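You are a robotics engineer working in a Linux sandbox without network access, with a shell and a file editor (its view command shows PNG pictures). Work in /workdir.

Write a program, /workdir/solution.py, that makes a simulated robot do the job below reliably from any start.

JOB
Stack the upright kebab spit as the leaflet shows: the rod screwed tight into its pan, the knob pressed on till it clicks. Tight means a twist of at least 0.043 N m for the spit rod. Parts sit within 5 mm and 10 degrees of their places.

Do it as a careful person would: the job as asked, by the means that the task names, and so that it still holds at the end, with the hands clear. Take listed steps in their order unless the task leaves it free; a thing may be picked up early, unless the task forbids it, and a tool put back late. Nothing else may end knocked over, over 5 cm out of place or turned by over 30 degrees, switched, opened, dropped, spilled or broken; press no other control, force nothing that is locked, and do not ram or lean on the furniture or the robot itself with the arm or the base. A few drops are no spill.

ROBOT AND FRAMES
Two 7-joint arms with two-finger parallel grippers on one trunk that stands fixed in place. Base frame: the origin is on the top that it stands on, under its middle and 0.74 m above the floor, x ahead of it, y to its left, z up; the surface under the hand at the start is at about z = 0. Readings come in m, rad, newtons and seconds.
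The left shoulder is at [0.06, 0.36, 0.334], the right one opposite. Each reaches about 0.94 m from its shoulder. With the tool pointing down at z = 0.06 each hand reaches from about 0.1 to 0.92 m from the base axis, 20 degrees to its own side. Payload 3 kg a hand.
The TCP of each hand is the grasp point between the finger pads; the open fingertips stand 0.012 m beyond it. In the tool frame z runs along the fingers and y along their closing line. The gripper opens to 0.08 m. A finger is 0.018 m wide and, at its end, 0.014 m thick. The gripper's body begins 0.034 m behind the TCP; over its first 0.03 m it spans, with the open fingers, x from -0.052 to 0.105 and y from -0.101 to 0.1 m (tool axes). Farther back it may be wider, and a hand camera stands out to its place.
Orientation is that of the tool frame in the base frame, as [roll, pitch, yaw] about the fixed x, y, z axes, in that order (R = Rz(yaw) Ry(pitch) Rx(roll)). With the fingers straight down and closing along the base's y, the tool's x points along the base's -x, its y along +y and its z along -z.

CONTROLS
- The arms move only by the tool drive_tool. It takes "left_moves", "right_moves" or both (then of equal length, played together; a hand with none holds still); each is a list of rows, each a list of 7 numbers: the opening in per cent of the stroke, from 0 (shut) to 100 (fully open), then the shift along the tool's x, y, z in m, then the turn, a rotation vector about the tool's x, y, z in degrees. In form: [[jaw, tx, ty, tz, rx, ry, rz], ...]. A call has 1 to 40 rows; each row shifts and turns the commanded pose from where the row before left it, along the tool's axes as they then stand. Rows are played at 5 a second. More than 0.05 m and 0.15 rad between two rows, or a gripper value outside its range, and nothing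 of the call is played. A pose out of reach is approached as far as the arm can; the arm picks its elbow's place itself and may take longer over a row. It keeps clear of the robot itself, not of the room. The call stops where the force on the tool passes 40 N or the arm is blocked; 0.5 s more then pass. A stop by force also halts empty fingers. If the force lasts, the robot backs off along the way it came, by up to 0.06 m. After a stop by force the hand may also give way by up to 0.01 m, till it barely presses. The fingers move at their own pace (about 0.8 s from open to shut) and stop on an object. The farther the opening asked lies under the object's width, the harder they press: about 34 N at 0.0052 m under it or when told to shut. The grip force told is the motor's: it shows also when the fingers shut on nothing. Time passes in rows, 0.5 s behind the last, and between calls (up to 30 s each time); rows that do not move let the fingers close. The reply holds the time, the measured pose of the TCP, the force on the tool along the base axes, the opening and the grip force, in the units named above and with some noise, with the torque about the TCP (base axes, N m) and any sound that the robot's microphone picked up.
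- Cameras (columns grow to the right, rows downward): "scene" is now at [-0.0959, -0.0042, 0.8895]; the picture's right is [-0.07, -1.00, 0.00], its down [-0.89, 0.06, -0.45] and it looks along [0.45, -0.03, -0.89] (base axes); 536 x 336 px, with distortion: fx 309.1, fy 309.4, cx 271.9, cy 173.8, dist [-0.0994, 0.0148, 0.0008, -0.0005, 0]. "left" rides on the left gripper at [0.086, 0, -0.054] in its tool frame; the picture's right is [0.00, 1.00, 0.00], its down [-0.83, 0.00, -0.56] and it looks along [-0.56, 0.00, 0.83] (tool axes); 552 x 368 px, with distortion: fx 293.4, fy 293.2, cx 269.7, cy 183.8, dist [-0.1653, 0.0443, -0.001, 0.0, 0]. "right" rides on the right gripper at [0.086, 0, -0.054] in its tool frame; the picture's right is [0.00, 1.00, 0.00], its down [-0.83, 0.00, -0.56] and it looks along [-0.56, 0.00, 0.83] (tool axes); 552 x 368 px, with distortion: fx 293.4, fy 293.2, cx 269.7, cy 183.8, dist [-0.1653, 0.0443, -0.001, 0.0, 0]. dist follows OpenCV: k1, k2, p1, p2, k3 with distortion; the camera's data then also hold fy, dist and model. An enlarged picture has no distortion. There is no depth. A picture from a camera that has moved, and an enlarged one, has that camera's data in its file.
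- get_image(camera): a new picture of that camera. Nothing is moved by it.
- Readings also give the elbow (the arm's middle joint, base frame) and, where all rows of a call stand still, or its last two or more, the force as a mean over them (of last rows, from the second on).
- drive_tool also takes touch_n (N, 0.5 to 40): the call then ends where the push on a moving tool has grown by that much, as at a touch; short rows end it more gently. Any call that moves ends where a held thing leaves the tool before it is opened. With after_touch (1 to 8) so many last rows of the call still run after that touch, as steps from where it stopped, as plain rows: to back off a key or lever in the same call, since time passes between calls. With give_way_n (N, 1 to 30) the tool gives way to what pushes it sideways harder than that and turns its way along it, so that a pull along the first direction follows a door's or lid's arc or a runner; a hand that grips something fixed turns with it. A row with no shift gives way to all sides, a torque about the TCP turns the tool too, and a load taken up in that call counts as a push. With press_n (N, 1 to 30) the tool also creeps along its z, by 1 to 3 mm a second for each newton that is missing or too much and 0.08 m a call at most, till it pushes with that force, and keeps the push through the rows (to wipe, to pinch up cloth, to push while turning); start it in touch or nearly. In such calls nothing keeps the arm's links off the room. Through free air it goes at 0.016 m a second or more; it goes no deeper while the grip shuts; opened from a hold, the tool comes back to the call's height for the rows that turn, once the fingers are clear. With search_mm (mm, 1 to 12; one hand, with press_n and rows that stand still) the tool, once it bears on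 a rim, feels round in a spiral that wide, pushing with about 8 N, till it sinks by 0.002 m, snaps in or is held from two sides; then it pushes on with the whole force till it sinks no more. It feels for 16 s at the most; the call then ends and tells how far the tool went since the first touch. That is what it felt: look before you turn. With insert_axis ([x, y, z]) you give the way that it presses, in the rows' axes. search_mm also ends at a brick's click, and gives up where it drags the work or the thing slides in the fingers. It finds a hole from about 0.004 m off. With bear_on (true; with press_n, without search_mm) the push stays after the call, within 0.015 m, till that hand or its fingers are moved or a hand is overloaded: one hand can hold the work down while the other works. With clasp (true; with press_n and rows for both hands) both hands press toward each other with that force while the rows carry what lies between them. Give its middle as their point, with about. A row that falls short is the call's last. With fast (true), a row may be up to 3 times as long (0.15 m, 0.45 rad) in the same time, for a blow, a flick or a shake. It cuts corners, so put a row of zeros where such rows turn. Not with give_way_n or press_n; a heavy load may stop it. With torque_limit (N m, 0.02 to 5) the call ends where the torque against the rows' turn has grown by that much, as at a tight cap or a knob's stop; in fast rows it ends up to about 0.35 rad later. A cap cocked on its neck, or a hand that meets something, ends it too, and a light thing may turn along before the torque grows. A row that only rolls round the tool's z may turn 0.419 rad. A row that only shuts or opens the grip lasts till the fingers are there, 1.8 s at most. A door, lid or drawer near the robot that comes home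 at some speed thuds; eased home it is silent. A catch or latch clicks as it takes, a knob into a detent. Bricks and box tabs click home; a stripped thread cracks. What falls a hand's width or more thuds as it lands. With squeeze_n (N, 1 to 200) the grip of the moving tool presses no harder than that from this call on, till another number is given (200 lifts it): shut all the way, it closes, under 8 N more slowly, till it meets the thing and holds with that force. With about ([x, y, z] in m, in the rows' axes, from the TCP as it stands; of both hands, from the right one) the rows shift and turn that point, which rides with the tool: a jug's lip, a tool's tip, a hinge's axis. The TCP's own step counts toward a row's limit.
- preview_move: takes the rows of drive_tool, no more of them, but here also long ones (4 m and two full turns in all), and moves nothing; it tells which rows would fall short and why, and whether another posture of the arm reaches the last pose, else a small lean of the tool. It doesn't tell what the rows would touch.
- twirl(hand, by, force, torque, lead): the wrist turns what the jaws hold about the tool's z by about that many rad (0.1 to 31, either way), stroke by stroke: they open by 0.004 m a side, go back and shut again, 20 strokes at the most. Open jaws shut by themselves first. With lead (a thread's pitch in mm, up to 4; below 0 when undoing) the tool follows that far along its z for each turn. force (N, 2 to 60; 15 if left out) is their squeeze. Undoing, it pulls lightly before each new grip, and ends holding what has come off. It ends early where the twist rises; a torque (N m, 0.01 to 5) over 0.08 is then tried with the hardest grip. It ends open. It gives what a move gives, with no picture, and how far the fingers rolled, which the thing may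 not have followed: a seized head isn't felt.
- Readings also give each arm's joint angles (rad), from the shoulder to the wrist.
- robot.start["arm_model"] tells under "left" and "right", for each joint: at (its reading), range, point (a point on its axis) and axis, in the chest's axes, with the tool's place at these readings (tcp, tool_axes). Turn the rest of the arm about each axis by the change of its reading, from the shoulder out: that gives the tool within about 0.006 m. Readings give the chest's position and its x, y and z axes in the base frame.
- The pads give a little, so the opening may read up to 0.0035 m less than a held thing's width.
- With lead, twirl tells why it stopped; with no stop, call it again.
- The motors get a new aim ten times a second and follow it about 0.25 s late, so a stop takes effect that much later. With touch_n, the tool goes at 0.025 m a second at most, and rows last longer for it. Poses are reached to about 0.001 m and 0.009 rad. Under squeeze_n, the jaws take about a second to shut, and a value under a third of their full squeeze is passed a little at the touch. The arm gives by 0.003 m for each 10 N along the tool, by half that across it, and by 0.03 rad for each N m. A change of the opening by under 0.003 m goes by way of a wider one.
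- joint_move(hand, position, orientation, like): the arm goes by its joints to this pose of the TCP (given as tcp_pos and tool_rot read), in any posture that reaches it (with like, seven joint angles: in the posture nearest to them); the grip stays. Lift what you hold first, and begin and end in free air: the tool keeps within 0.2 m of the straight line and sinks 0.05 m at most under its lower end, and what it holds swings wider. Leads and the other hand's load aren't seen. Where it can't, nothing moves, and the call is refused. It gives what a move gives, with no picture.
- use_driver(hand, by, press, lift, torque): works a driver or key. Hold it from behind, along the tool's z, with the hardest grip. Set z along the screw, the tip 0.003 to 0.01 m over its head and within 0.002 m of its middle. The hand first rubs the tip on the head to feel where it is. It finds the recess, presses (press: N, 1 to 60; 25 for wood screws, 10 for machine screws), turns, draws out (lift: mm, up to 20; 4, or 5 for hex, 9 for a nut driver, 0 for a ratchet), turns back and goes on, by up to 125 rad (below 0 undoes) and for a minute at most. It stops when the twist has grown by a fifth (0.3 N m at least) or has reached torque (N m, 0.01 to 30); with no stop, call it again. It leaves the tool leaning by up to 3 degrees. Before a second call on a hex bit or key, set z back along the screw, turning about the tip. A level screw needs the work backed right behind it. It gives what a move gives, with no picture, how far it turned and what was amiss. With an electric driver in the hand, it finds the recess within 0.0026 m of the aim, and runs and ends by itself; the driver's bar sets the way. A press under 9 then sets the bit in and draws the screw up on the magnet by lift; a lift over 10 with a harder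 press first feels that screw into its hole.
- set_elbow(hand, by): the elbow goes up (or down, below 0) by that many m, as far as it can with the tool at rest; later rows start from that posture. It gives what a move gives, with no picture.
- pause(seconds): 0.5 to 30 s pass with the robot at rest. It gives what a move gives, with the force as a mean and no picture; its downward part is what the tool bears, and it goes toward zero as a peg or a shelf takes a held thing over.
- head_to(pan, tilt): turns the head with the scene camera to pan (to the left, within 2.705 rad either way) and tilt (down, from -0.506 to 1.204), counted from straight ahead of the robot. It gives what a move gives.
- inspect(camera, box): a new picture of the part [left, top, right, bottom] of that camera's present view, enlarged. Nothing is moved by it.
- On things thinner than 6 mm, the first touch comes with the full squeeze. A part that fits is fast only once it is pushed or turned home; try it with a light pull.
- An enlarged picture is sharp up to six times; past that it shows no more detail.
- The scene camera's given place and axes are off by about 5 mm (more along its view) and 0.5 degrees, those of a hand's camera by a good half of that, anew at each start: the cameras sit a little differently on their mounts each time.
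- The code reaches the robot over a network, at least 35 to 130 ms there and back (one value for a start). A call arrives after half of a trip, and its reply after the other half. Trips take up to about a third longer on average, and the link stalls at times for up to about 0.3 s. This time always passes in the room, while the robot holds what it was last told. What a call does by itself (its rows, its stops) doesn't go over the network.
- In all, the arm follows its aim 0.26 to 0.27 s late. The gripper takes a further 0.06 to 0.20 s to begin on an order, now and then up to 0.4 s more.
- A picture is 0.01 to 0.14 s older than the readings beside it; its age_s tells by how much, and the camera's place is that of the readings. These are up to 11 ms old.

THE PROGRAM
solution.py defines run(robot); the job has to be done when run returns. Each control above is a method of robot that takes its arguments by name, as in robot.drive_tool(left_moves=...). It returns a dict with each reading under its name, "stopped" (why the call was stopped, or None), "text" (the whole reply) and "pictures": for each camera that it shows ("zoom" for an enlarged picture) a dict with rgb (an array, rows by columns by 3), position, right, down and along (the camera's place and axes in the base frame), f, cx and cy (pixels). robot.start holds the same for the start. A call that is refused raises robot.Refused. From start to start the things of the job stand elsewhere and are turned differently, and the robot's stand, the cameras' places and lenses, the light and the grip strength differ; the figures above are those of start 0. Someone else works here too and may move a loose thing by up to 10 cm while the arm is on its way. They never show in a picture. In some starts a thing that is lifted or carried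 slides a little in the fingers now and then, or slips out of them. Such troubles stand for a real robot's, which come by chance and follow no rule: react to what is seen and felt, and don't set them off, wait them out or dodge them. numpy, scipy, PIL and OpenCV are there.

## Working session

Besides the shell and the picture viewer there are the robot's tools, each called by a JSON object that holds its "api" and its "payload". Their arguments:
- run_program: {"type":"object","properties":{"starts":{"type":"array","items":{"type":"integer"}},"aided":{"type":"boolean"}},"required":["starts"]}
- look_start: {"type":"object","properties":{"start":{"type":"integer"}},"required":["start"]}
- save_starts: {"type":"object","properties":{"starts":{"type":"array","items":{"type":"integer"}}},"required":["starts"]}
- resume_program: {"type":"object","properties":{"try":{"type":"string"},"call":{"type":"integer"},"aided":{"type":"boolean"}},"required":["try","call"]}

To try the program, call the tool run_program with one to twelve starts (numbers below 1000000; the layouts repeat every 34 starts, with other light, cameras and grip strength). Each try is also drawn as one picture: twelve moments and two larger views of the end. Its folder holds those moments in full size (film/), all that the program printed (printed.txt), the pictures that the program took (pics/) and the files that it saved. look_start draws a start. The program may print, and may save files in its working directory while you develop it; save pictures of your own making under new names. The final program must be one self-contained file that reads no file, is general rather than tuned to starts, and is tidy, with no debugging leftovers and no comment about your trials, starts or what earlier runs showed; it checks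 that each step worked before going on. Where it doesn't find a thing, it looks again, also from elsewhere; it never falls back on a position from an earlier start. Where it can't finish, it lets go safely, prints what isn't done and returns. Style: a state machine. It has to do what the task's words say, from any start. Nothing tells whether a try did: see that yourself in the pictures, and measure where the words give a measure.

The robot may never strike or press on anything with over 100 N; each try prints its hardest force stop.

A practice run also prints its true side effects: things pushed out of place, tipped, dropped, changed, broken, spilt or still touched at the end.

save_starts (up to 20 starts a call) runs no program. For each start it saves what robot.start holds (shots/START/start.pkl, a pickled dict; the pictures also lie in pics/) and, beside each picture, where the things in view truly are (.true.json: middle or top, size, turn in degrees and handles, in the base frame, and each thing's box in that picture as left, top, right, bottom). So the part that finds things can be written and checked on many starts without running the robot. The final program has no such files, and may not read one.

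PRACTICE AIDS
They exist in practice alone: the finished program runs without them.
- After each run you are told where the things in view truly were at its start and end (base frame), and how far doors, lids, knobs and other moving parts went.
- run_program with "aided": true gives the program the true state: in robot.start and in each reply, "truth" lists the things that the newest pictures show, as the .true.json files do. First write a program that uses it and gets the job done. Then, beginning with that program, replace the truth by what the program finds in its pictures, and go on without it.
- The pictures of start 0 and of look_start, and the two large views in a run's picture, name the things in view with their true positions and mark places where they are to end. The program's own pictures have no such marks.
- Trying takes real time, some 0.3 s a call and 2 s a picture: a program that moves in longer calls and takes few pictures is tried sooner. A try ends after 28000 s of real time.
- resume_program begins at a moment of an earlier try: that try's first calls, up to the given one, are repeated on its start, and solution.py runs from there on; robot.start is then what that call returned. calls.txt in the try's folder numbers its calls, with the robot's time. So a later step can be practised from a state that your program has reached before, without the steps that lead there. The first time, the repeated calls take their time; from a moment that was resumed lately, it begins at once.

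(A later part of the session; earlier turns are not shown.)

View /workdir/tmp/a.png

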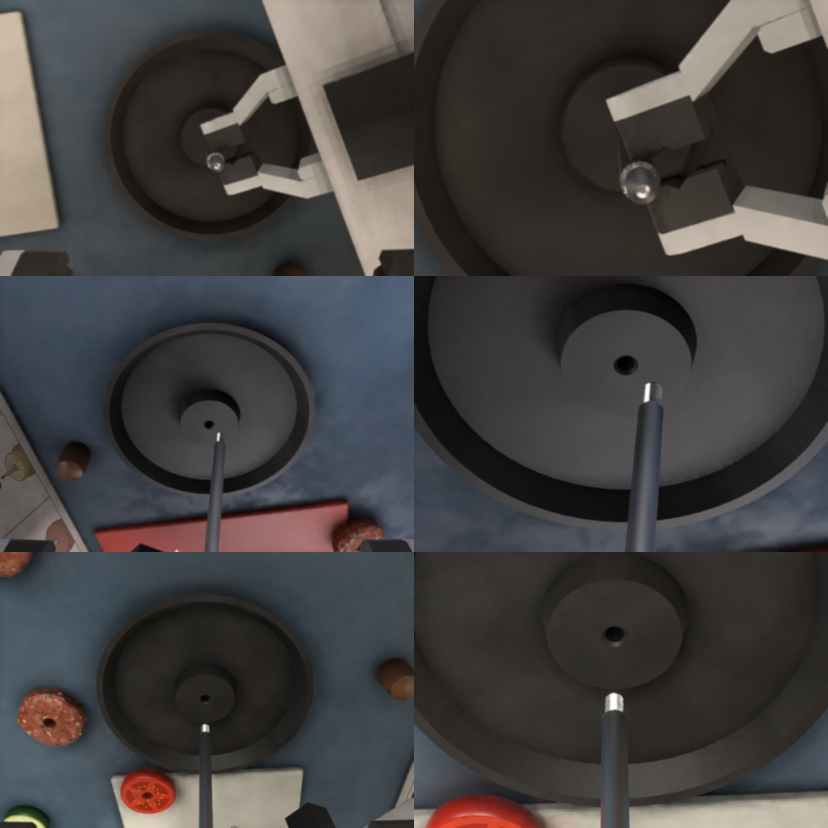

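```bash
cd /workdir && ls && wc -l src/*.py && cat build.sh && cat src/a_head.py src/b_view.py
```

```text
__pycache__
brief.py
build.sh
dev_col.py
dev_drop.py
dev_hinge.py
dev_log.py
dev_slip.py
dev_stub.py
dev_survey.py
ds.py
ex1.py
ex10.py
ex11.py
ex2.py
ex3.py
ex4.py
ex5.py
ex6.py
ex7.py
ex8.py
ex9.py
exlib.py
layouts.pkl
mont.py
offjob.py
pics
rodlib.py
runs
shapefit.py
shots
solution.py
src
start0
t1.py
t10.py
t11.py
t12.py
t13.py
t14.py
t15.py
t16.py
t17.py
t18.py
t19.py
t2.py
t20.py
t21.py
t22.py
t23.py
t24.py
t25.py
t26.py
t27.py
t28.py
t29.py
t3.py
t30.py
t31.py
t32.py
t33.py
t34.py
t35.py
t36.py
t37.py
t38.py
t39.py
t4.py
t40.py
t41.py
t42.py
t43.py
t44.py
t45.py
t46.py
t47.py
t48.py
t49.py
t5.py
t50.py
t6.py
t7.py
t8.py
tmp
  149 src/a_head.py
   88 src/b_view.py
  251 src/c_plan.py
  105 src/d_see.py
  245 src/d_shape.py
   99 src/e_arm.py
  634 src/f_job.py
 1571 total
#!/bin/bash
# usage: build.sh [extra files...]
cd /workdir && cat src/[a-f]_*.py "$@" > solution.py && python3 -m py_compile solution.py && wc -l solution.py
"""Stack the kebab spit: screw the rod into its pan, thread the slices on it, click the knob on."""
import contextlib
import itertools
import math
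import re
from dataclasses import dataclass

import cv2
import numpy as np
from scipy.ndimage import gaussian_filter1d, uniform_filter1d
from scipy.optimize import least_squares
from scipy.spatial.transform import Rotation

UP = np.array([0.0, 0.0, 1.0])

# The leaflet's steps after the pan, and each thing's radius and height.
STEPS = ("rod", "onion", "patty", "tomato", "patty", "zucchini", "patty", "lemon", "knob")
SHAPES = {"onion": (0.028, 0.014), "patty": (0.028, 0.018), "tomato": (0.027, 0.012), "zucchini": (0.024, 0.013),
          "lemon": (0.025, 0.012), "knob": (0.013, 0.03), "rod": (0.004, 0.138), "pan": (0.088, 0.02),
          "holder": (0.036, 0.04)}
SLICES = ("onion", "patty", "tomato", "zucchini", "lemon")
BOARD_TOP = 0.008
HUB_TOP = 0.02
ROD_FOOT_IN_HOLDER, ROD_FOOT_LOOSE, ROD_FOOT_TIGHT = 0.006, 0.015, 0.009
SPIT_SHOULDER = 0.13
SPIT_TOP = ROD_FOOT_TIGHT + SHAPES["rod"][1]
KNOB_FOOT_HOME = 0.13


class Retry(Exception):
    """A step did not work. The state machine goes on from the state given, or else from its recovery."""

    def __init__(self, reason, state=None):
        super().__init__(reason)
        self.state = state


# ---------------------------------------------------------------- geometry

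def turn(axis, angle):
    """Rotation matrices about x, y or z for an array of angles."""
    angle = np.asarray(angle, float)
    i = "xyz".index(axis)
    j, k = (i + 1) % 3, (i + 2) % 3
    m = np.zeros(angle.shape + (3, 3))
    m[..., i, i] = 1
    m[..., j, j] = m[..., k, k] = np.cos(angle)
    m[..., k, j] = np.sin(angle)
    m[..., j, k] = -np.sin(angle)
    return m


def apply(m, v):
    return np.einsum("...ij,...j->...i", m, v)


def transposed(m):
    return np.swapaxes(m, -1, -2)


def unit(v):
    return v / (np.linalg.norm(v, axis=-1, keepdims=True) + 1e-12)


def angle_between(a, b):
    return math.acos(float(np.clip(unit(a) @ unit(b), -1, 1)))


def swing(a, b):
    """The smallest rotation that takes direction a to direction b."""
    return Rotation.from_rotvec(unit(np.cross(a, b)) * angle_between(a, b)).as_matrix()


def pointing_down(yaw, lean=0.0):
    """Tool rotation with the hand camera looking towards yaw and the fingers leaning that way too."""
    return turn("z", yaw) @ np.diag([-1.0, 1.0, -1.0]) @ turn("y", -np.asarray(lean))


@dataclass(eq=False)
class Part:
    """A thing: its middle and its axes, of which z runs from its foot to its top."""
    kind: str
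    centre: np.ndarray
    frame: np.ndarray

    @classmethod
    def standing(cls, kind, place, foot=0.0, yaw=0.0):
        return cls(kind, np.array([place[0], place[1], foot + SHAPES[kind][1] / 2]), turn("z", yaw))

    @property
    def axis(self):
        return self.frame[:, 2]

    @property
    def radius(self):
        return SHAPES[self.kind][0]

    @property
    def height(self):
        return SHAPES[self.kind][1]

    @property
    def fallen(self):
        return bool(self.axis[2] < 0.5)

    @property
    def heading(self):
        """The direction that the top leans to, seen from above."""
        return math.atan2(self.axis[1], self.axis[0])

    def at(self, height):
        """The point on the axis that far above the foot."""
        return self.centre + self.axis * (height - self.height / 2)

    def abreast(self, point):
        """The point on the axis that is nearest to this one."""
        return self.centre + self.axis * ((point - self.centre) @ self.axis)

    def place(self, points):
        """Where points lie that are given in the thing's own axes, from the middle of its foot."""
        return self.at(0) + points @ self.frame.T

    def distance(self, other):
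        """How far the other thing is, seen from above."""
        return math.dist(self.centre[:2], other.centre[:2])

    def moved(self, change):
        return Part(self.kind, self.centre + change[:3], Rotation.from_rotvec(change[3:6]).as_matrix() @ self.frame)

    def swung(self, pivot, axis):
        """The thing turned about the pivot till it has that axis."""
        spin = swing(self.axis, axis)
        return Part(self.kind, pivot + spin @ (self.centre - pivot), spin @ self.frame)

    def into(self, position, rotation):
        return Part(self.kind, rotation.T @ (self.centre - position), rotation.T @ self.frame)

    def out_of(self, position, rotation):
        return Part(self.kind, position + rotation @ self.centre, rotation @ self.frame)

    def post(self):
        """An upright cylinder (x, y, radius, top) round the thing."""
        level = math.hypot(*self.axis[:2])
        return (*self.centre[:2], self.radius + level * self.height / 2,
                self.centre[2] + abs(self.axis[2]) * self.height / 2 + level * self.radius)

    def balls(self):
        count = math.ceil(self.height / max(self.radius, 0.012))
        return [(*self.at(self.height * (i + 0.5) / count), self.radius + 0.003) for i in range(count)]


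# ---------------------------------------------------------------- pictures

# The range of hue (degrees) and of saturation that each kind of surface shows, in log colour ratios.
PAINTS = {"onion": (-100, -10, 0.05, 2), "onion skin": (-60, -12, 0.28, 2),
          "tomato": (6, 40, 0.42, 3), "tomato skin": (2, 45, 0.76, 3),
          "zucchini": (78, 175, 0.07, 3), "zucchini skin": (108, 175, 0.25, 3),
          "lemon": (68, 97, 0.1, 3), "lemon skin": (68, 95, 0.6, 3),
          "patty": (9, 30, 0.22, 0.72), "knob": (28, 47, 0.2, 0.7), "holder": (46, 64, 0.16, 0.6),
          "table": (-165, -115, 0.1, 0.6)}
# The most saturation and lightness that each kind of grey surface shows.
GREYS = {"pan": (0.1, 95), "paper": (0.1, 300), "rod": (0.2, 300)}


def within(value, low, high, softness):
    return np.clip(np.minimum(value - low, high - value) / softness + 0.5, 0, 1)


def stands_out(middle, left, right):
    """How clearly a grey value is lighter than those on both its sides, from 0 to 1."""
    return np.clip((middle - np.maximum(left, right)) / (0.3 * middle + 1), 0, 1)


def chroma(colours):
    logs = np.log(colours + 5)
    return logs[..., :2] - logs[..., 1:]


def colour_cast(picture):
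    """The chroma of a picture's white and light grey surfaces."""
    colours = picture["rgb"].reshape(-1, 3).astype(np.float32)
    tints = chroma(colours)
    white = ((np.linalg.norm(tints, axis=1) < 0.2) & (tints[:, 0] > -0.08)
             & (colours.min(1) > np.median(colours)) & (colours.max(1) < 250))
    return np.median(tints[white], 0) if white.any() else np.zeros(2)


class View:
    """A picture and the camera that took it; for a hand camera also the tool's pose and the mount's error."""

    def __init__(self, picture, cast=(0, 0), tool=None, mount_error=np.zeros(6)):
        self.picture, self.cast, self.tool = picture, cast, tool
        self.image = cv2.GaussianBlur(picture["rgb"].astype(np.float32), (0, 0), 0.7)
        self.size = np.array(self.image.shape[1::-1])
        self.focus = np.array([picture["f"], picture.get("fy", picture["f"])])
        self.centre = np.array([picture["cx"], picture["cy"]])
        self.dist = picture.get("dist")
        self.mount(mount_error)

    def mount(self, error):
        """Places the camera, with its mount shifted and turned by the error in the tool's axes."""
        self.mount_error = error
        frame = np.eye(3) if self.tool is None else self.tool[1]
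        self.position = self.picture["position"] + frame @ error[:3]
        self.axes = Rotation.from_rotvec(frame @ error[3:]).apply([self.picture[k] for k in ("right", "down", "along")])

    def project(self, points):
        local = (points - self.position) @ self.axes.T
        flat = local[..., :2] / np.maximum(local[..., 2:], 1e-3)
        if self.dist is not None:
            k1, k2, p1, p2, k3 = self.dist
            x, y = np.moveaxis(flat, -1, 0)
            r = np.minimum(x * x + y * y, 2.0)
            gain = 1 + r * (k1 + r * (k2 + r * k3))
            flat = np.stack([x * gain + 2 * p1 * x * y + p2 * (r + 2 * x * x),
                             y * gain + 2 * p2 * x * y + p1 * (r + 2 * y * y)], -1)
        return flat * self.focus + self.centre

    def inside(self, pixels):
        return ((pixels >= 0) & (pixels <= self.size - 1)).all(-1)

    def metres_per_pixel(self, point):
        return float((point - self.position) @ self.axes[2]) / self.focus[0]

    def sample(self, pixels):
        """The colours at a two-dimensional array of pixels."""
        return cv2.remap(self.image, pixels.astype(np.float32), None, cv2.INTER_LINEAR, borderMode=cv2.BORDER_REPLICATE)

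    def paint(self, kind, colours):
        """How well colours of this picture suit that kind of surface, from 0 to 1."""
        red, green = np.moveaxis(chroma(colours) - self.cast, -1, 0)
        saturation = np.hypot(red, green)
        if kind in GREYS:
            most, lightest = GREYS[kind]
            return within(saturation, -1, most, 0.4 * most) * within(colours.max(-1), -99, lightest, 20)
        hue_low, hue_high, low, high = PAINTS[kind]
        return within(np.degrees(np.arctan2(green, red)), hue_low, hue_high, 4) * within(saturation, low, high, 0.05)
```

```bash
cd /workdir && cat src/f_job.py
```

```text
# ---------------------------------------------------------------- the job

PAD = 0.005
PINCH = dict.fromkeys(SLICES, 0.01) | {"knob": 0.014, "rod": 0.107}
SQUEEZE = dict.fromkeys(SLICES, 15) | {"knob": 200, "rod": 200}
PLAY = 0.016
HOVER = 0.07
YAWS = np.radians(np.arange(0, 360, 10))
LEANS = (0, -9, 9, -18, 18, -27, 27, -38)
FALLEN_LEANS = (56, 64, 72, -81, -90)
NUDGES = 0.0013 * np.array([(0, 0), (-1, 0), (1, 0), (0, 1), (0, -1), (-2, 0), (2, 0),
                            (1.2, 1.4), (-1.2, -1.4), (1.2, -1.4), (-1.2, 1.4)])
LOOSE_KINDS = SLICES + ("knob", "holder")
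SEARCH_PLACES = [(0.25, 0.45), (0.5, 0.42), (0.45, 0.15), (0.17, 0.12), (0.17, -0.14), (0.48, -0.2), (0.3, -0.38)]
SNUG_TORQUE, TIGHT_TORQUE = 0.07, 0.08
THREAD_TURNS = 6
TROUBLES_PER_STEP = 10


def grid(*ranges):
    return [a.ravel() for a in np.meshgrid(*ranges)]


@dataclass
class Grasp:
    """The tool's pose for taking a part, and the posture to start from."""
    part: Part
    position: np.ndarray
    rotation: np.ndarray
    above: np.ndarray
    cost: float


class Job:
    """The state machine. Each state is a method that returns the next one."""

    def __init__(self, robot):
        self.link = Link(robot)
        self.arms = [Arm(self.link, "left"), Arm(self.link, "right")]
        self.arm = self.eye = self.arms[0]   # the arm that works and the one that watches, mostly the same
        self.scene_cast = colour_cast(robot.start["pictures"]["scene"])
        self.random = np.random.default_rng(0)
        self.room, self.pan = Room(), None
        self.things, self.rejected = [], []
        self.step = self.troubles = 0
        self.part = None          # the thing that is to be taken next
        self.views = []           # the pictures of it so far
        self.held = None          # the thing in the fingers, in the tool's axes
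        self.last_grasp = None
        self.way_out = None       # where the hand came down from
        self.released = False     # this step's thing has left the fingers and may be on the spit
        self.turned = 0.0
        self.clicked = False

    def run(self):
        state = self.withdraw
        while state:
            try:
                state = state()
            except Retry as trouble:
                print(f"{self.kind}: {trouble}")
                self.troubles += 1
                state = (trouble.state or self.recover) if self.troubles <= TROUBLES_PER_STEP else self.give_up

    # ---- what stands where

    @property
    def kind(self):
        return STEPS[min(self.step, len(STEPS) - 1)]

    @property
    def stack_top(self):
        return HUB_TOP + sum(SHAPES[kind][1] for kind in STEPS[:self.step] if kind in SLICES)

    def spit_posts(self):
        if self.pan is None or not (self.step or self.released):
            return []
        stack = self.stack_top + 0.018 * self.released * (self.kind in SLICES)
        return [(*self.pan.centre[:2], 0.03, stack), (*self.pan.centre[:2], 0.013, SPIT_TOP + 0.015)]

    def hides(self, eye, points):
        """Which points the leaflet, a wall or the spit hides from the eye."""
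        hidden = self.room.hides(eye, points)
        for x, y, radius, top in self.spit_posts():
            for height in np.arange(points[..., 2].max(), min(top + 0.005, eye[2]), 0.01):
                rays = points + (eye - points) * (height - points[..., 2:]) / (eye[2] - points[..., 2:])
                hidden |= np.linalg.norm(rays[..., :2] - (x, y), axis=-1) < radius + 0.008
        return hidden

    def see(self, views, area=WORK_AREA, least=0.4):
        """(score, thing) for what lies on the table. The rod is in its holder, or else where it fell on its way."""
        found = find_things(views, self.hides, LOOSE_KINDS, area, least)
        if self.kind != "rod":
            return found
        if self.last_grasp:
            way = np.array([self.last_grasp.position[:2], self.pan.centre[:2]])
            score, rod = Map(views, way.min(0) - 0.2, way.max(0) + 0.2, 0.014, self.hides).fallen_rod()
            if score > 0.7 and self.promising(rod):
                return found + [(score, rod)]
        return found + [(score, Part.standing("rod", thing.centre, ROD_FOOT_IN_HOLDER))
                        for score, thing in found if thing.kind == "holder"]

    def promising(self, thing):
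        """Whether it is of the kind wanted and has not already proved to be something else."""
        return thing.kind == self.kind and all(thing.distance(other) > 0.025 for other in self.rejected)

    def note(self, found):
        """Takes what was found as the things on the table, each of them once."""
        self.things = []
        for _, thing in sorted(found, key=lambda f: -f[0]):
            if all(thing.distance(other) > 0.03 or (thing.kind == "rod") != (other.kind == "rod") for other in self.things):
                self.things.append(thing)

    def replace_part(self, part):
        self.things = [thing for thing in self.things if thing is not self.part] + [part] * (part is not None)
        self.part = part

    def ground(self, part, points):
        """How high the ground is under points round a part. What does not show the table's colour counts as a board."""
        heights = np.zeros(points.shape[:-1])
        if self.views:
            flat = (points * [1, 1, 0]).reshape(len(points), -1, 3)
            pixels = [view.project(flat) for view in self.views]
            table = [view.paint("table", view.sample(p)) * view.inside(p) for view, p in zip(self.views, pixels)]
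            heights = BOARD_TOP * (np.max(table, 0) < 0.5).reshape(heights.shape)
        for x, y, radius, top in [thing.post() for thing in self.things if thing is not part]:
            heights = np.maximum(heights, top * (np.linalg.norm(points[..., :2] - (x, y), axis=-1) < radius + 0.003))
        from_pan = np.linalg.norm(points[..., :2] - self.pan.centre[:2], axis=-1)
        return np.maximum(heights, HUB_TOP * ((from_pan < 0.032) | (np.abs(from_pan - 0.081) < 0.01)))

    # ---- moving about

    def other(self, arm):
        return self.arms[arm is self.arms[0]]

    def planner(self, arm, without=None, spit=True, other_rests=False):
        other = self.other(arm)
        posts = [thing.post() for thing in self.things + [self.pan] if thing and thing is not without]
        return Planner(arm.chain, self.room, posts + self.spit_posts() * spit,
                       other.chain.balls(REST if other_rests else other.posture, self.load(other))[:2])

    def load(self, arm):
        """Balls round the arm's fingers and what they hold."""
        return FINGER_BALLS + (self.held.balls() if self.held and arm is self.arm else [])

    def variety(self):
        """Extra costs by the tool's yaw, so that a new try comes from a new side."""
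        return 2 * min(self.troubles, 2) * (1 + np.cos(YAWS - self.random.uniform(0, 2 * np.pi)))

    def travel(self, arm, goal):
        if np.abs(arm.posture - goal).max() < 0.03:
            return
        legs = self.planner(arm).path(arm.posture, goal, self.load(arm))
        if legs is None:
            raise Retry(f"there is no clear path for the {arm.name} arm")
        for leg in legs:
            stopped = arm.go(leg)
            if stopped:
                raise Retry(stopped)

    def take_over(self, arm):
        """Makes this arm the working one and sends the other one to rest."""
        self.travel(self.other(arm), REST)
        self.arm = self.eye = arm

    def park(self):
        self.travel(self.eye, REST)
        self.travel(self.arm, REST)
        self.take_over(self.arm)

    def rise(self):
        """Goes back up the way that the hand came down."""
        place, self.way_out = self.way_out, None
        stopped = place is not None and self.arm.move(place)
        if stopped:
            raise Retry(stopped)

    def view_posture(self, point, distance, not_from=()):
        """A posture for the watching arm to look at a point from another side than the places given, or None."""
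        yaws, leans = grid(YAWS, np.radians([0, -15, -30, 15]))
        rotations = pointing_down(yaws, leans)
        place, gaze = self.eye.camera()
        positions = point - rotations @ (place + distance * gaze)
        costs = np.maximum(-3 * leans, 9 * leans) + np.resize(self.variety(), len(yaws))
        for place in not_from:
            costs += 12 * np.maximum(0.75 - np.linalg.norm(rotations @ gaze - unit(point - place), axis=1), 0)
        for _, _, q in self.planner(self.eye).postures(positions, rotations, costs, self.eye.posture, FINGER_BALLS):
            return q
        return None

    def face(self, point, distance, not_from=()):
        q = self.view_posture(point, distance, not_from)
        if q is None:
            raise Retry("there is no posture to look from")
        self.travel(self.eye, q)

    # ---- measuring

    def measure_pan(self):
        view = self.eye.look(self.pan.centre, 0.11)
        bare = ("silhouette", "line") if self.step == 0 else ("silhouette",)
        pan = fit_pan(view, self.pan, bare)
        if pan is None:
            raise Retry("the pan is not where it was")
        self.pan = pan

    def measure_part(self):
        """Takes one more picture of the part and fits it to all of them."""
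        self.views.append(self.arm.look(self.part.centre, 0.08 if self.kind == "rod" else 0.055))
        part, support = fit_loose(self.views, self.part)
        needed = (0.45 if self.kind == "knob" else 0.55) - 0.02 * self.troubles
        if support.mean() < needed or support.min() < 0.6 * needed:
            self.rejected.append(self.part)
            raise Retry("it is not where it seemed to be")
        self.replace_part(part)

    def measure_held(self, reach=0.02):
        part = self.held.out_of(*self.arm.pose)
        if self.kind == "rod":
            part = fit_held_rod(self.eye.look(part.at(0), 0.045), part, self.arm.pose[0], reach)
        else:
            part = fit_held(self.arm.look(part.centre, 0.04), part)
        if part is None:
            raise Retry("it does not show in the fingers as it should")
        self.held = part.into(*self.arm.pose)

    # ---- planning grasps and deliveries

    def delivery_heights(self, held):
        """How low the held thing's foot goes over the pan, and where it hovers before."""
        if held.kind == "rod":
            return ROD_FOOT_LOOSE, HUB_TOP + 0.035
        if held.kind == "knob":
            return KNOB_FOOT_HOME, SPIT_TOP + 0.04
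        room_under_palm = (PALM + held.at(0)[2]) / max(-held.axis[2], 0.3)
        return max(self.stack_top + 0.002, SPIT_TOP + 0.004 - room_under_palm), SPIT_TOP + 0.04

    def plan_delivery(self, arm, held):
        """(cost, posture) with the held thing upright over the pan and free to sink to its place, or None."""
        low, high = self.delivery_heights(held)
        rotations = pointing_down(YAWS) @ swing(held.axis, -UP)
        positions = np.append(self.pan.centre[:2], high) - rotations @ held.at(0)
        planner, drop = self.planner(arm, spit=False, other_rests=True), UP * (high - low)
        for cost, _, q in planner.postures(positions, rotations, self.variety(), arm.posture, pull=0.1):
            if planner.follow(q, -drop) is not None:
                return cost, q
        for cost, _, q in planner.postures(positions - drop, rotations, self.variety(), arm.posture, pull=0.1):
            above = planner.follow(q, drop)
            if above is not None:
                return cost, above
        return None

    def grasp_poses(self, part, on_spit):
        """Positions and rotations of the tool for pinching the part with the fingertips clear, and their costs."""
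        fallen_rod = part.fallen and part.kind == "rod"
        leans = (0,) if on_spit else FALLEN_LEANS if part.fallen else LEANS
        offsets = (0, -0.011, 0.011) if part.kind in SLICES else (0, 0.014, 0.028) if fallen_rod else (0.0,)
        leans, offsets, yaws = grid(np.radians(leans), offsets, part.heading + YAWS)
        frames = swing(UP, part.axis) @ pointing_down(yaws)
        rotations = frames @ turn("y", -leans)
        positions = part.at(PINCH[part.kind]) + offsets[:, None] * frames[..., 2 * fallen_rod] - PAD * rotations[..., 2]
        across = np.outer((-1, 1), part.radius + np.array([0.005, 0.013, 0.022]))
        tips = positions[:, None] + np.stack(grid((-0.009, 0, 0.009), across, FINGERTIP), -1) @ transposed(rotations)
        lack = np.maximum(self.ground(part, tips) + 0.0015 - tips[..., 2], 0).max(1)
        positions += UP * np.minimum(lack, 0.008 if fallen_rod else 0.0025)[:, None]
        costs = 5 * np.abs(leans) + 200 * np.abs(offsets) + 500 * lack + np.resize(self.variety(), len(yaws))
        return positions, rotations, costs, list(zip(leans, offsets))

    def plan_grasp(self, arm, part, on_spit=False):
        """The best grasp that this arm can also deliver, or None."""
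        positions, rotations, costs, grips = self.grasp_poses(part, on_spit)
        planner = self.planner(arm, without=part, spit=not on_spit, other_rests=True)
        deliveries = {}
        for cost, k, q in itertools.islice(planner.postures(positions, rotations, costs, arm.posture, pull=0.1), 80):
            if grips[k] not in deliveries:
                deliveries[grips[k]] = self.plan_delivery(arm, part.into(positions[k], rotations[k]))
            for way in (UP,) if part.kind == "rod" or on_spit else (-rotations[k, :, 2], UP):
                above = planner.follow(q, way * HOVER) if deliveries[grips[k]] else None
                if above is not None:
                    return Grasp(part, positions[k], rotations[k], above, cost + deliveries[grips[k]][0])
        return None

    def best_grasp(self, part, on_spit=False, loyalty=0.5):
        """The arm that can best take the part, and its grasp. Where neither can, the nearer arm and None."""
        plans = [(arm, self.plan_grasp(arm, part, on_spit)) for arm in self.arms]
        return min(((arm, plan) for arm, plan in plans if plan), default=(self.arms[int(part.centre[1] < 0)], None),
                   key=lambda choice: choice[1].cost + loyalty * (choice[0] is not self.arm))

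    # ---- handling

    def hover(self, plan):
        self.travel(self.arm, plan.above)
        self.arm.open(2 * plan.part.radius + PLAY)
        self.way_out = self.arm.pose[0]

    def close_on(self, plan, part):
        """Comes down on the part, which may lie a little aside of the plan's, and grips it."""
        position = plan.position + part.centre - plan.part.centre
        self.way_out = self.way_out + part.centre - plan.part.centre
        touched = (self.arm.move(position + 0.012 * unit(self.way_out - position), plan.rotation, touch_n=4)
                   or self.arm.move(position, plan.rotation, step=0.002, touch_n=3))
        if touched:
            if np.linalg.norm(self.arm.pose[0] - position) > 0.008:
                raise Retry("the fingers met something on their way down")
            self.arm.shift(UP * 0.001)
< truncated lines 308-310 >
...art)
            raise Retry("the fingers did not close on it")
        self.held = part.into(*self.arm.pose)
        self.held.centre[1] = 0

    def hover_on_spit(self, part):
        """Brings a hand straight above a thing on the pan's axis. Returns the grasp and the thing, placed anew."""
        self.views = []
        arm, plan = self.best_grasp(part, on_spit=True, loyalty=2)
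        if plan is None:
            raise Retry("neither hand can reach it on the spit")
        self.take_over(arm)
        self.hover(plan)
        before = self.pan.centre
        self.measure_pan()
        return plan, part.moved(np.append(self.pan.centre - before, np.zeros(3)))

    @property
    def foot_height(self):
        return self.held.out_of(*self.arm.pose).at(0)[2]

    def lower_to(self, height, aside=(0, 0), **options):
        """Brings the held thing upright over the pan's middle with its foot at that height. Tells if it was stopped."""
        rotation = self.arm.pose[1]
        if angle_between(rotation @ self.held.axis, UP) > math.radians(1):
            rotation = swing(rotation @ self.held.axis, UP) @ rotation
        across = rotation[:2, 1] @ [[0, -1], [1, 0]], rotation[:2, 1]
        foot = np.append(self.pan.centre[:2] + np.dot(aside, across), height)
        stopped = self.arm.move(foot - rotation @ self.held.at(0), rotation, **options)
        if not self.arm.holds(self.held):
            raise Retry("it slipped from the fingers")
        return stopped

    def sink_to(self, height, aside):
        """Lowers the held thing gently, going on after a mere graze. Tells if it was held up."""
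        before = np.inf
        while self.lower_to(height, aside, step=0.002, touch_n=3):
            if self.foot_height > before - 0.0005:
                return True
            before = self.foot_height
        return False

    def feel_in(self, heights, deep_enough):
        """Lowers the held thing by those heights. Where it catches, tries a little to each side; returns which."""
        wide = 1
        for nudge in NUDGES:
            self.lower_to(heights[0], wide * nudge, touch_n=5)
            for height in heights[1:]:
                if self.sink_to(height, wide * nudge):
                    break
            caught = self.foot_height
            if caught < deep_enough:
                return wide * nudge
            if not nudge.any() and self.kind in SLICES and caught > SPIT_TOP - 0.005:
                wide = 2.5
            heights = [caught + 0.004] + [height for height in heights if height < caught]
            self.arm.shift(UP * 0.004)
        raise Retry("it does not go in")

    def let_go(self):
        self.arm.open(2 * self.held.radius + PLAY)
        self.held, self.released = None, True
        self.way_out = self.arm.pose[0] * [1, 1, 0] + UP * self.way_out[2]
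        self.take_over(self.arm)
        self.rise()

    def next_step(self):
        self.step, self.troubles, self.released, self.rejected = self.step + 1, 0, False, []
        return self.choose if self.step < len(STEPS) else self.finish

    # ---- states

    def withdraw(self):
        """Draws each hand straight to its own side, clear of the window beside the table."""
        for arm in self.arms[::-1]:
            x, y, z = arm.pose[0]
            if y > arm.chain.shoulder[1]:
                arm.move(np.array([x, max(arm.chain.shoulder[1], y - 0.25), z + 0.05]))
        return self.survey

    def survey(self):
        """Looks over the table with the head's camera."""
        self.park()
        self.link.call("head_to", pan=0.0, tilt=1.15)
        whole = View(self.link.call("get_image", camera="scene")["pictures"]["scene"], self.scene_cast)
        tiles = [View(self.link.call("inspect", camera="scene", box=box)["pictures"]["zoom"], self.scene_cast)
                 for box in tile_boxes(whole)]
        if self.pan is None:
            self.room = read_room(whole)
        for _, pan in find_things(tiles, self.room.hides, ["pan"])[:1]:
            if self.pan is None or pan.distance(self.pan) > 0.02:
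                self.pan = pan
        self.note(self.see(tiles))
        return self.choose

    def search(self):
        """Sweeps the table with the hands' cameras for what the head's camera does not show."""
        found, pans = [], []
        for x, y in SEARCH_PLACES:
            self.take_over(self.arms[y < 0])
            q = self.view_posture(np.array([x, y, 0.0]), 0.36)
            if q is not None:
                self.travel(self.eye, q)
                views = [self.eye.look()]
                found += self.see(views)
                pans += [] if self.pan else find_things(views, self.hides, ["pan"])
        self.pan = max(pans, key=lambda f: f[0])[1] if pans else self.pan
        self.note(found)
        self.rejected = []
        if self.pan is None or not any(thing.kind == self.kind for thing in self.things):
            raise Retry("it is nowhere to be seen")
        return self.choose

    def choose(self):
        """Decides what to do next from what is known."""
        if self.held:
            return self.carry
        if self.released:
            return self.verify
        wanted = [thing for thing in self.things if self.promising(thing)]
        if self.pan is None or not wanted:
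            return self.search
        if not all(arm.calibrated for arm in self.arms):
            return self.calibrate
        self.part, self.views = wanted[0], []
        self.take_over(self.best_grasp(self.part)[0])
        return self.examine

    def calibrate(self):
        """Finds how a hand's camera sits on its mount, from four pictures of the pan."""
        self.take_over(next(arm for arm in self.arms[::-1] if not arm.calibrated))
        views = []
        for distance in (0.26, 0.15, 0.21, 0.18):
            self.face(self.pan.at(HUB_TOP), distance, [view.position for view in views])
            views.append(self.arm.look(self.pan.centre, 0.12))
        pan, support = fit(views, self.pan, FLAT, WIDEST, mount_spread=[0.003] * 3 + [0.005] * 3)
        if support.min() < 0.45:
            raise Retry("the pictures of the pan do not agree")
        self.pan, self.arm.mount_error, self.arm.calibrated = pan, views[0].mount_error, True
        return self.choose

    def examine(self):
        """Looks at the part from two sides, to be sure of its kind and to find its pose."""
        distance = 0.22 if self.kind == "rod" else 0.18
        self.face(self.part.centre, distance)
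        self.views = [self.arm.look(self.part.centre, 0.1)]
        area = self.part.centre[:2] + np.array([[-0.16], [0.16]])
        seen = [thing for _, thing in self.see(self.views, area, 0.25)]
        self.things = [next((s for s in seen if s.kind == thing.kind and s.distance(thing) < 0.04), thing)
                       if thing is not self.part else thing for thing in self.things]
        same = [s for s in seen if s.kind == self.kind and s.fallen == self.part.fallen and s.distance(self.part) < 0.045]
        if not same:
            self.rejected.append(self.part)
            raise Retry("it is not where it seemed to be")
        self.replace_part(same[0])
        self.face(self.part.centre, distance, [self.views[0].position])
        self.measure_part()
        return self.grasp

    def grasp(self):
        arm, plan = self.best_grasp(self.part, loyalty=4)
        if plan is None:
            self.rejected.append(self.part)
            raise Retry("neither hand can take it")
        if arm is not self.arm:
            self.take_over(arm)
            self.views = self.views[-1:]
        self.hover(plan)
        self.measure_part()
        if angle_between(self.part.axis, plan.part.axis) > math.radians(8):
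            raise Retry("it lies otherwise than it seemed to", self.grasp)
        self.close_on(plan, self.part)
        self.last_grasp = plan
        self.replace_part(None)
        self.rise()
        return self.carry

    def carry(self):
        """Brings the held thing over the pan and measures both; with the other hand's camera if this hand lies flat."""
        plan = self.plan_delivery(self.arm, self.held)
        if plan is None:
            raise Retry("there is no way to bring it over the pan")
        self.travel(self.arm, plan[1])
        if not self.arm.holds(self.held):
            raise Retry("it slipped from the fingers")
        position, rotation = self.arm.pose
        self.way_out = position
        if angle_between(rotation[:, 2], -UP) > math.radians(48):
            self.eye = self.other(self.arm)
            self.face(self.pan.at(HUB_TOP), 0.33, position - np.outer((0.05, 0.15), rotation[:, 2]))
        self.measure_pan()
        self.measure_held()
        return {"rod": self.seat_rod, "knob": self.set_knob}.get(self.kind, self.thread_slice)

    def seat_rod(self):
        """Feels for the hub's top beside the hole, sights the thread again and sets it into the hole."""
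        beside = (0, 0.012)
        if not (self.lower_to(HUB_TOP + 0.008, beside, touch_n=3)
                or self.lower_to(HUB_TOP - 0.012, beside, step=0.002, touch_n=3)):
            raise Retry("it does not meet the pan's hub")
        self.held.centre += self.held.axis * (HUB_TOP - self.foot_height)
        self.arm.shift(UP * 0.004)
        self.measure_held(0.012)
        pan, (support,) = fit([self.eye.look(self.pan.at(HUB_TOP), 0.03)], self.pan, FLAT, NARROW, sorts=("line", "hole"))
        if support < 0.35:
            raise Retry("the pan's hole is not where it was")
        self.pan = pan
        self.feel_in([HUB_TOP + 0.003, ROD_FOOT_LOOSE - 0.004], HUB_TOP - 0.003)
        self.way_out = self.arm.pose[0] + UP * HOVER
        self.let_go()
        return self.screw_rod

    def screw_rod(self):
        """Takes the rod again from straight above and turns it in till it is tight."""
        self.close_on(*self.hover_on_spit(Part.standing("rod", self.pan.centre, ROD_FOOT_LOOSE)))
        arm, rod, self.held = self.arm, self.held, None
        for _ in range(8):
            reply = self.link.call("twirl", hand=arm.name, by=12, force=15, torque=SNUG_TORQUE, lead=1.0)
            self.turned += float(reply["fingers rolled"])
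            position, rotation = arm.pose
            arm.open(PLAY)
            arm.move(np.append(self.pan.centre[:2], max(position[2], 0.116)), swing(rotation[:, 2], -UP) @ rotation)
            if "twist" in (reply["stopped"] or ""):
                break
        arm.shut(200)
        tight = "torque grew" in (arm.drive([[0, 0, 0, 0, 0, 4]] * 6, torque_limit=TIGHT_TORQUE)["stopped"] or "")
        arm.open(2 * rod.radius + PLAY)
        hub = self.pan.at(HUB_TOP)
        bared = find_thread(arm.look(hub, 0.03), hub, 0.005) is not None
        if tight and bared and self.turned < 2 * np.pi * (THREAD_TURNS - 1):
            self.link.call("twirl", hand=arm.name, by=-2 * np.pi, force=30)
            self.turned -= 2 * np.pi
            raise Retry("its thread binds before it is home")
        if not tight:
            raise Retry("it does not come tight")
        self.rise()
        return self.next_step()

    def thread_slice(self):
        """Lowers the slice over the spit's tip and shoulder as far as the hand can go, and lets it slide down."""
        aside = self.feel_in([SPIT_TOP + 0.005, SPIT_SHOULDER + 0.006, SPIT_SHOULDER - 0.008], SPIT_SHOULDER - 0.004)
        self.lower_to(self.delivery_heights(self.held)[0], aside, step=0.004, touch_n=6)
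        before = self.pan
        self.measure_pan()
        if self.pan.distance(before) > 0.005:
            raise Retry("the pan has been moved")
        self.pan = before
        self.let_go()
        return self.verify

    def set_knob(self):
        """Sets the knob loosely over the spit's tip."""
        aside = self.feel_in([SPIT_TOP + 0.005, KNOB_FOOT_HOME + 0.008], KNOB_FOOT_HOME + 0.011)
        self.sink_to(KNOB_FOOT_HOME + 0.003, aside)
        self.let_go()
        return self.verify

    def press_knob(self):
        """Presses the knob down with the shut fingertips till it clicks or sits firm at its full depth."""
        plan, knob = self.hover_on_spit(Part.standing("knob", self.pan.centre, KNOB_FOOT_HOME))
        home = knob.at(knob.height + FINGERTIP)
        self.arm.shut(SQUEEZE["knob"])
        self.arm.move(home + 0.012 * UP, plan.rotation, touch_n=3)
        self.link.sound = None
        for force in (4, 8, 14):
            pressed = self.arm.move(home - 0.006 * UP, plan.rotation, step=0.002, touch_n=force)
            if self.link.sound == "snap":
                break
        self.clicked = self.link.sound == "snap" or bool(pressed) and abs(self.arm.pose[0][2] - home[2]) < 0.0025
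        self.rise()
        if not self.clicked:
            raise Retry("it does not click")
        return self.verify

    def verify(self):
        """Looks whether this step's thing sits in its place on the spit."""
        home = {"rod": ROD_FOOT_LOOSE, "knob": KNOB_FOOT_HOME}.get(self.kind, self.stack_top)
        self.face(self.pan.at(0.09), 0.22)
        self.measure_pan()
        view = self.arm.look(self.pan.at((home + SPIT_TOP + 0.015) / 2), 0.07)
        part = fit_on_spit(view, self.kind, self.pan, home)
        if part is None:
            self.released = self.clicked = False
            raise Retry("it is not on the spit")
        if self.kind == "rod":
            return self.screw_rod
        if part.at(0)[2] > home + 0.006:
            self.close_on(*self.hover_on_spit(part))
            self.released = self.clicked = False
            raise Retry("it sits too high", self.set_knob if self.kind == "knob" else self.thread_slice)
        return self.press_knob if self.kind == "knob" and not self.clicked else self.next_step()

    def recover(self):
        """Gets the hand clear, keeping what it holds, and starts again from a look over the table."""
        if self.held and not self.arm.holds(self.held):
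            self.held, self.released = None, True
        if not self.held and self.arm.jaw == 0:
            self.arm.open(2 * SHAPES[self.kind][0] + PLAY)
        if self.way_out is not None and self.arm.pose[0][2] < self.way_out[2] - 0.01:
            self.rise()
        self.way_out = None
        return self.survey

    def finish(self):
        self.clear_hands()
        print("The spit is stacked.")

    def give_up(self):
        self.clear_hands()
        print("Not done:", ", ".join(STEPS[self.step:]))

    def clear_hands(self):
        """Puts a held thing back where it came from and sends the arms to rest, as far as that works."""
        with contextlib.suppress(Retry):
            self.recover()
            if self.held:
                self.travel(self.arm, self.last_grasp.above)
                self.way_out = self.arm.pose[0]
                self.arm.move(self.last_grasp.position, step=0.002, touch_n=3)
                self.let_go()
            self.park()


def run(robot):
    Job(robot).run()
```

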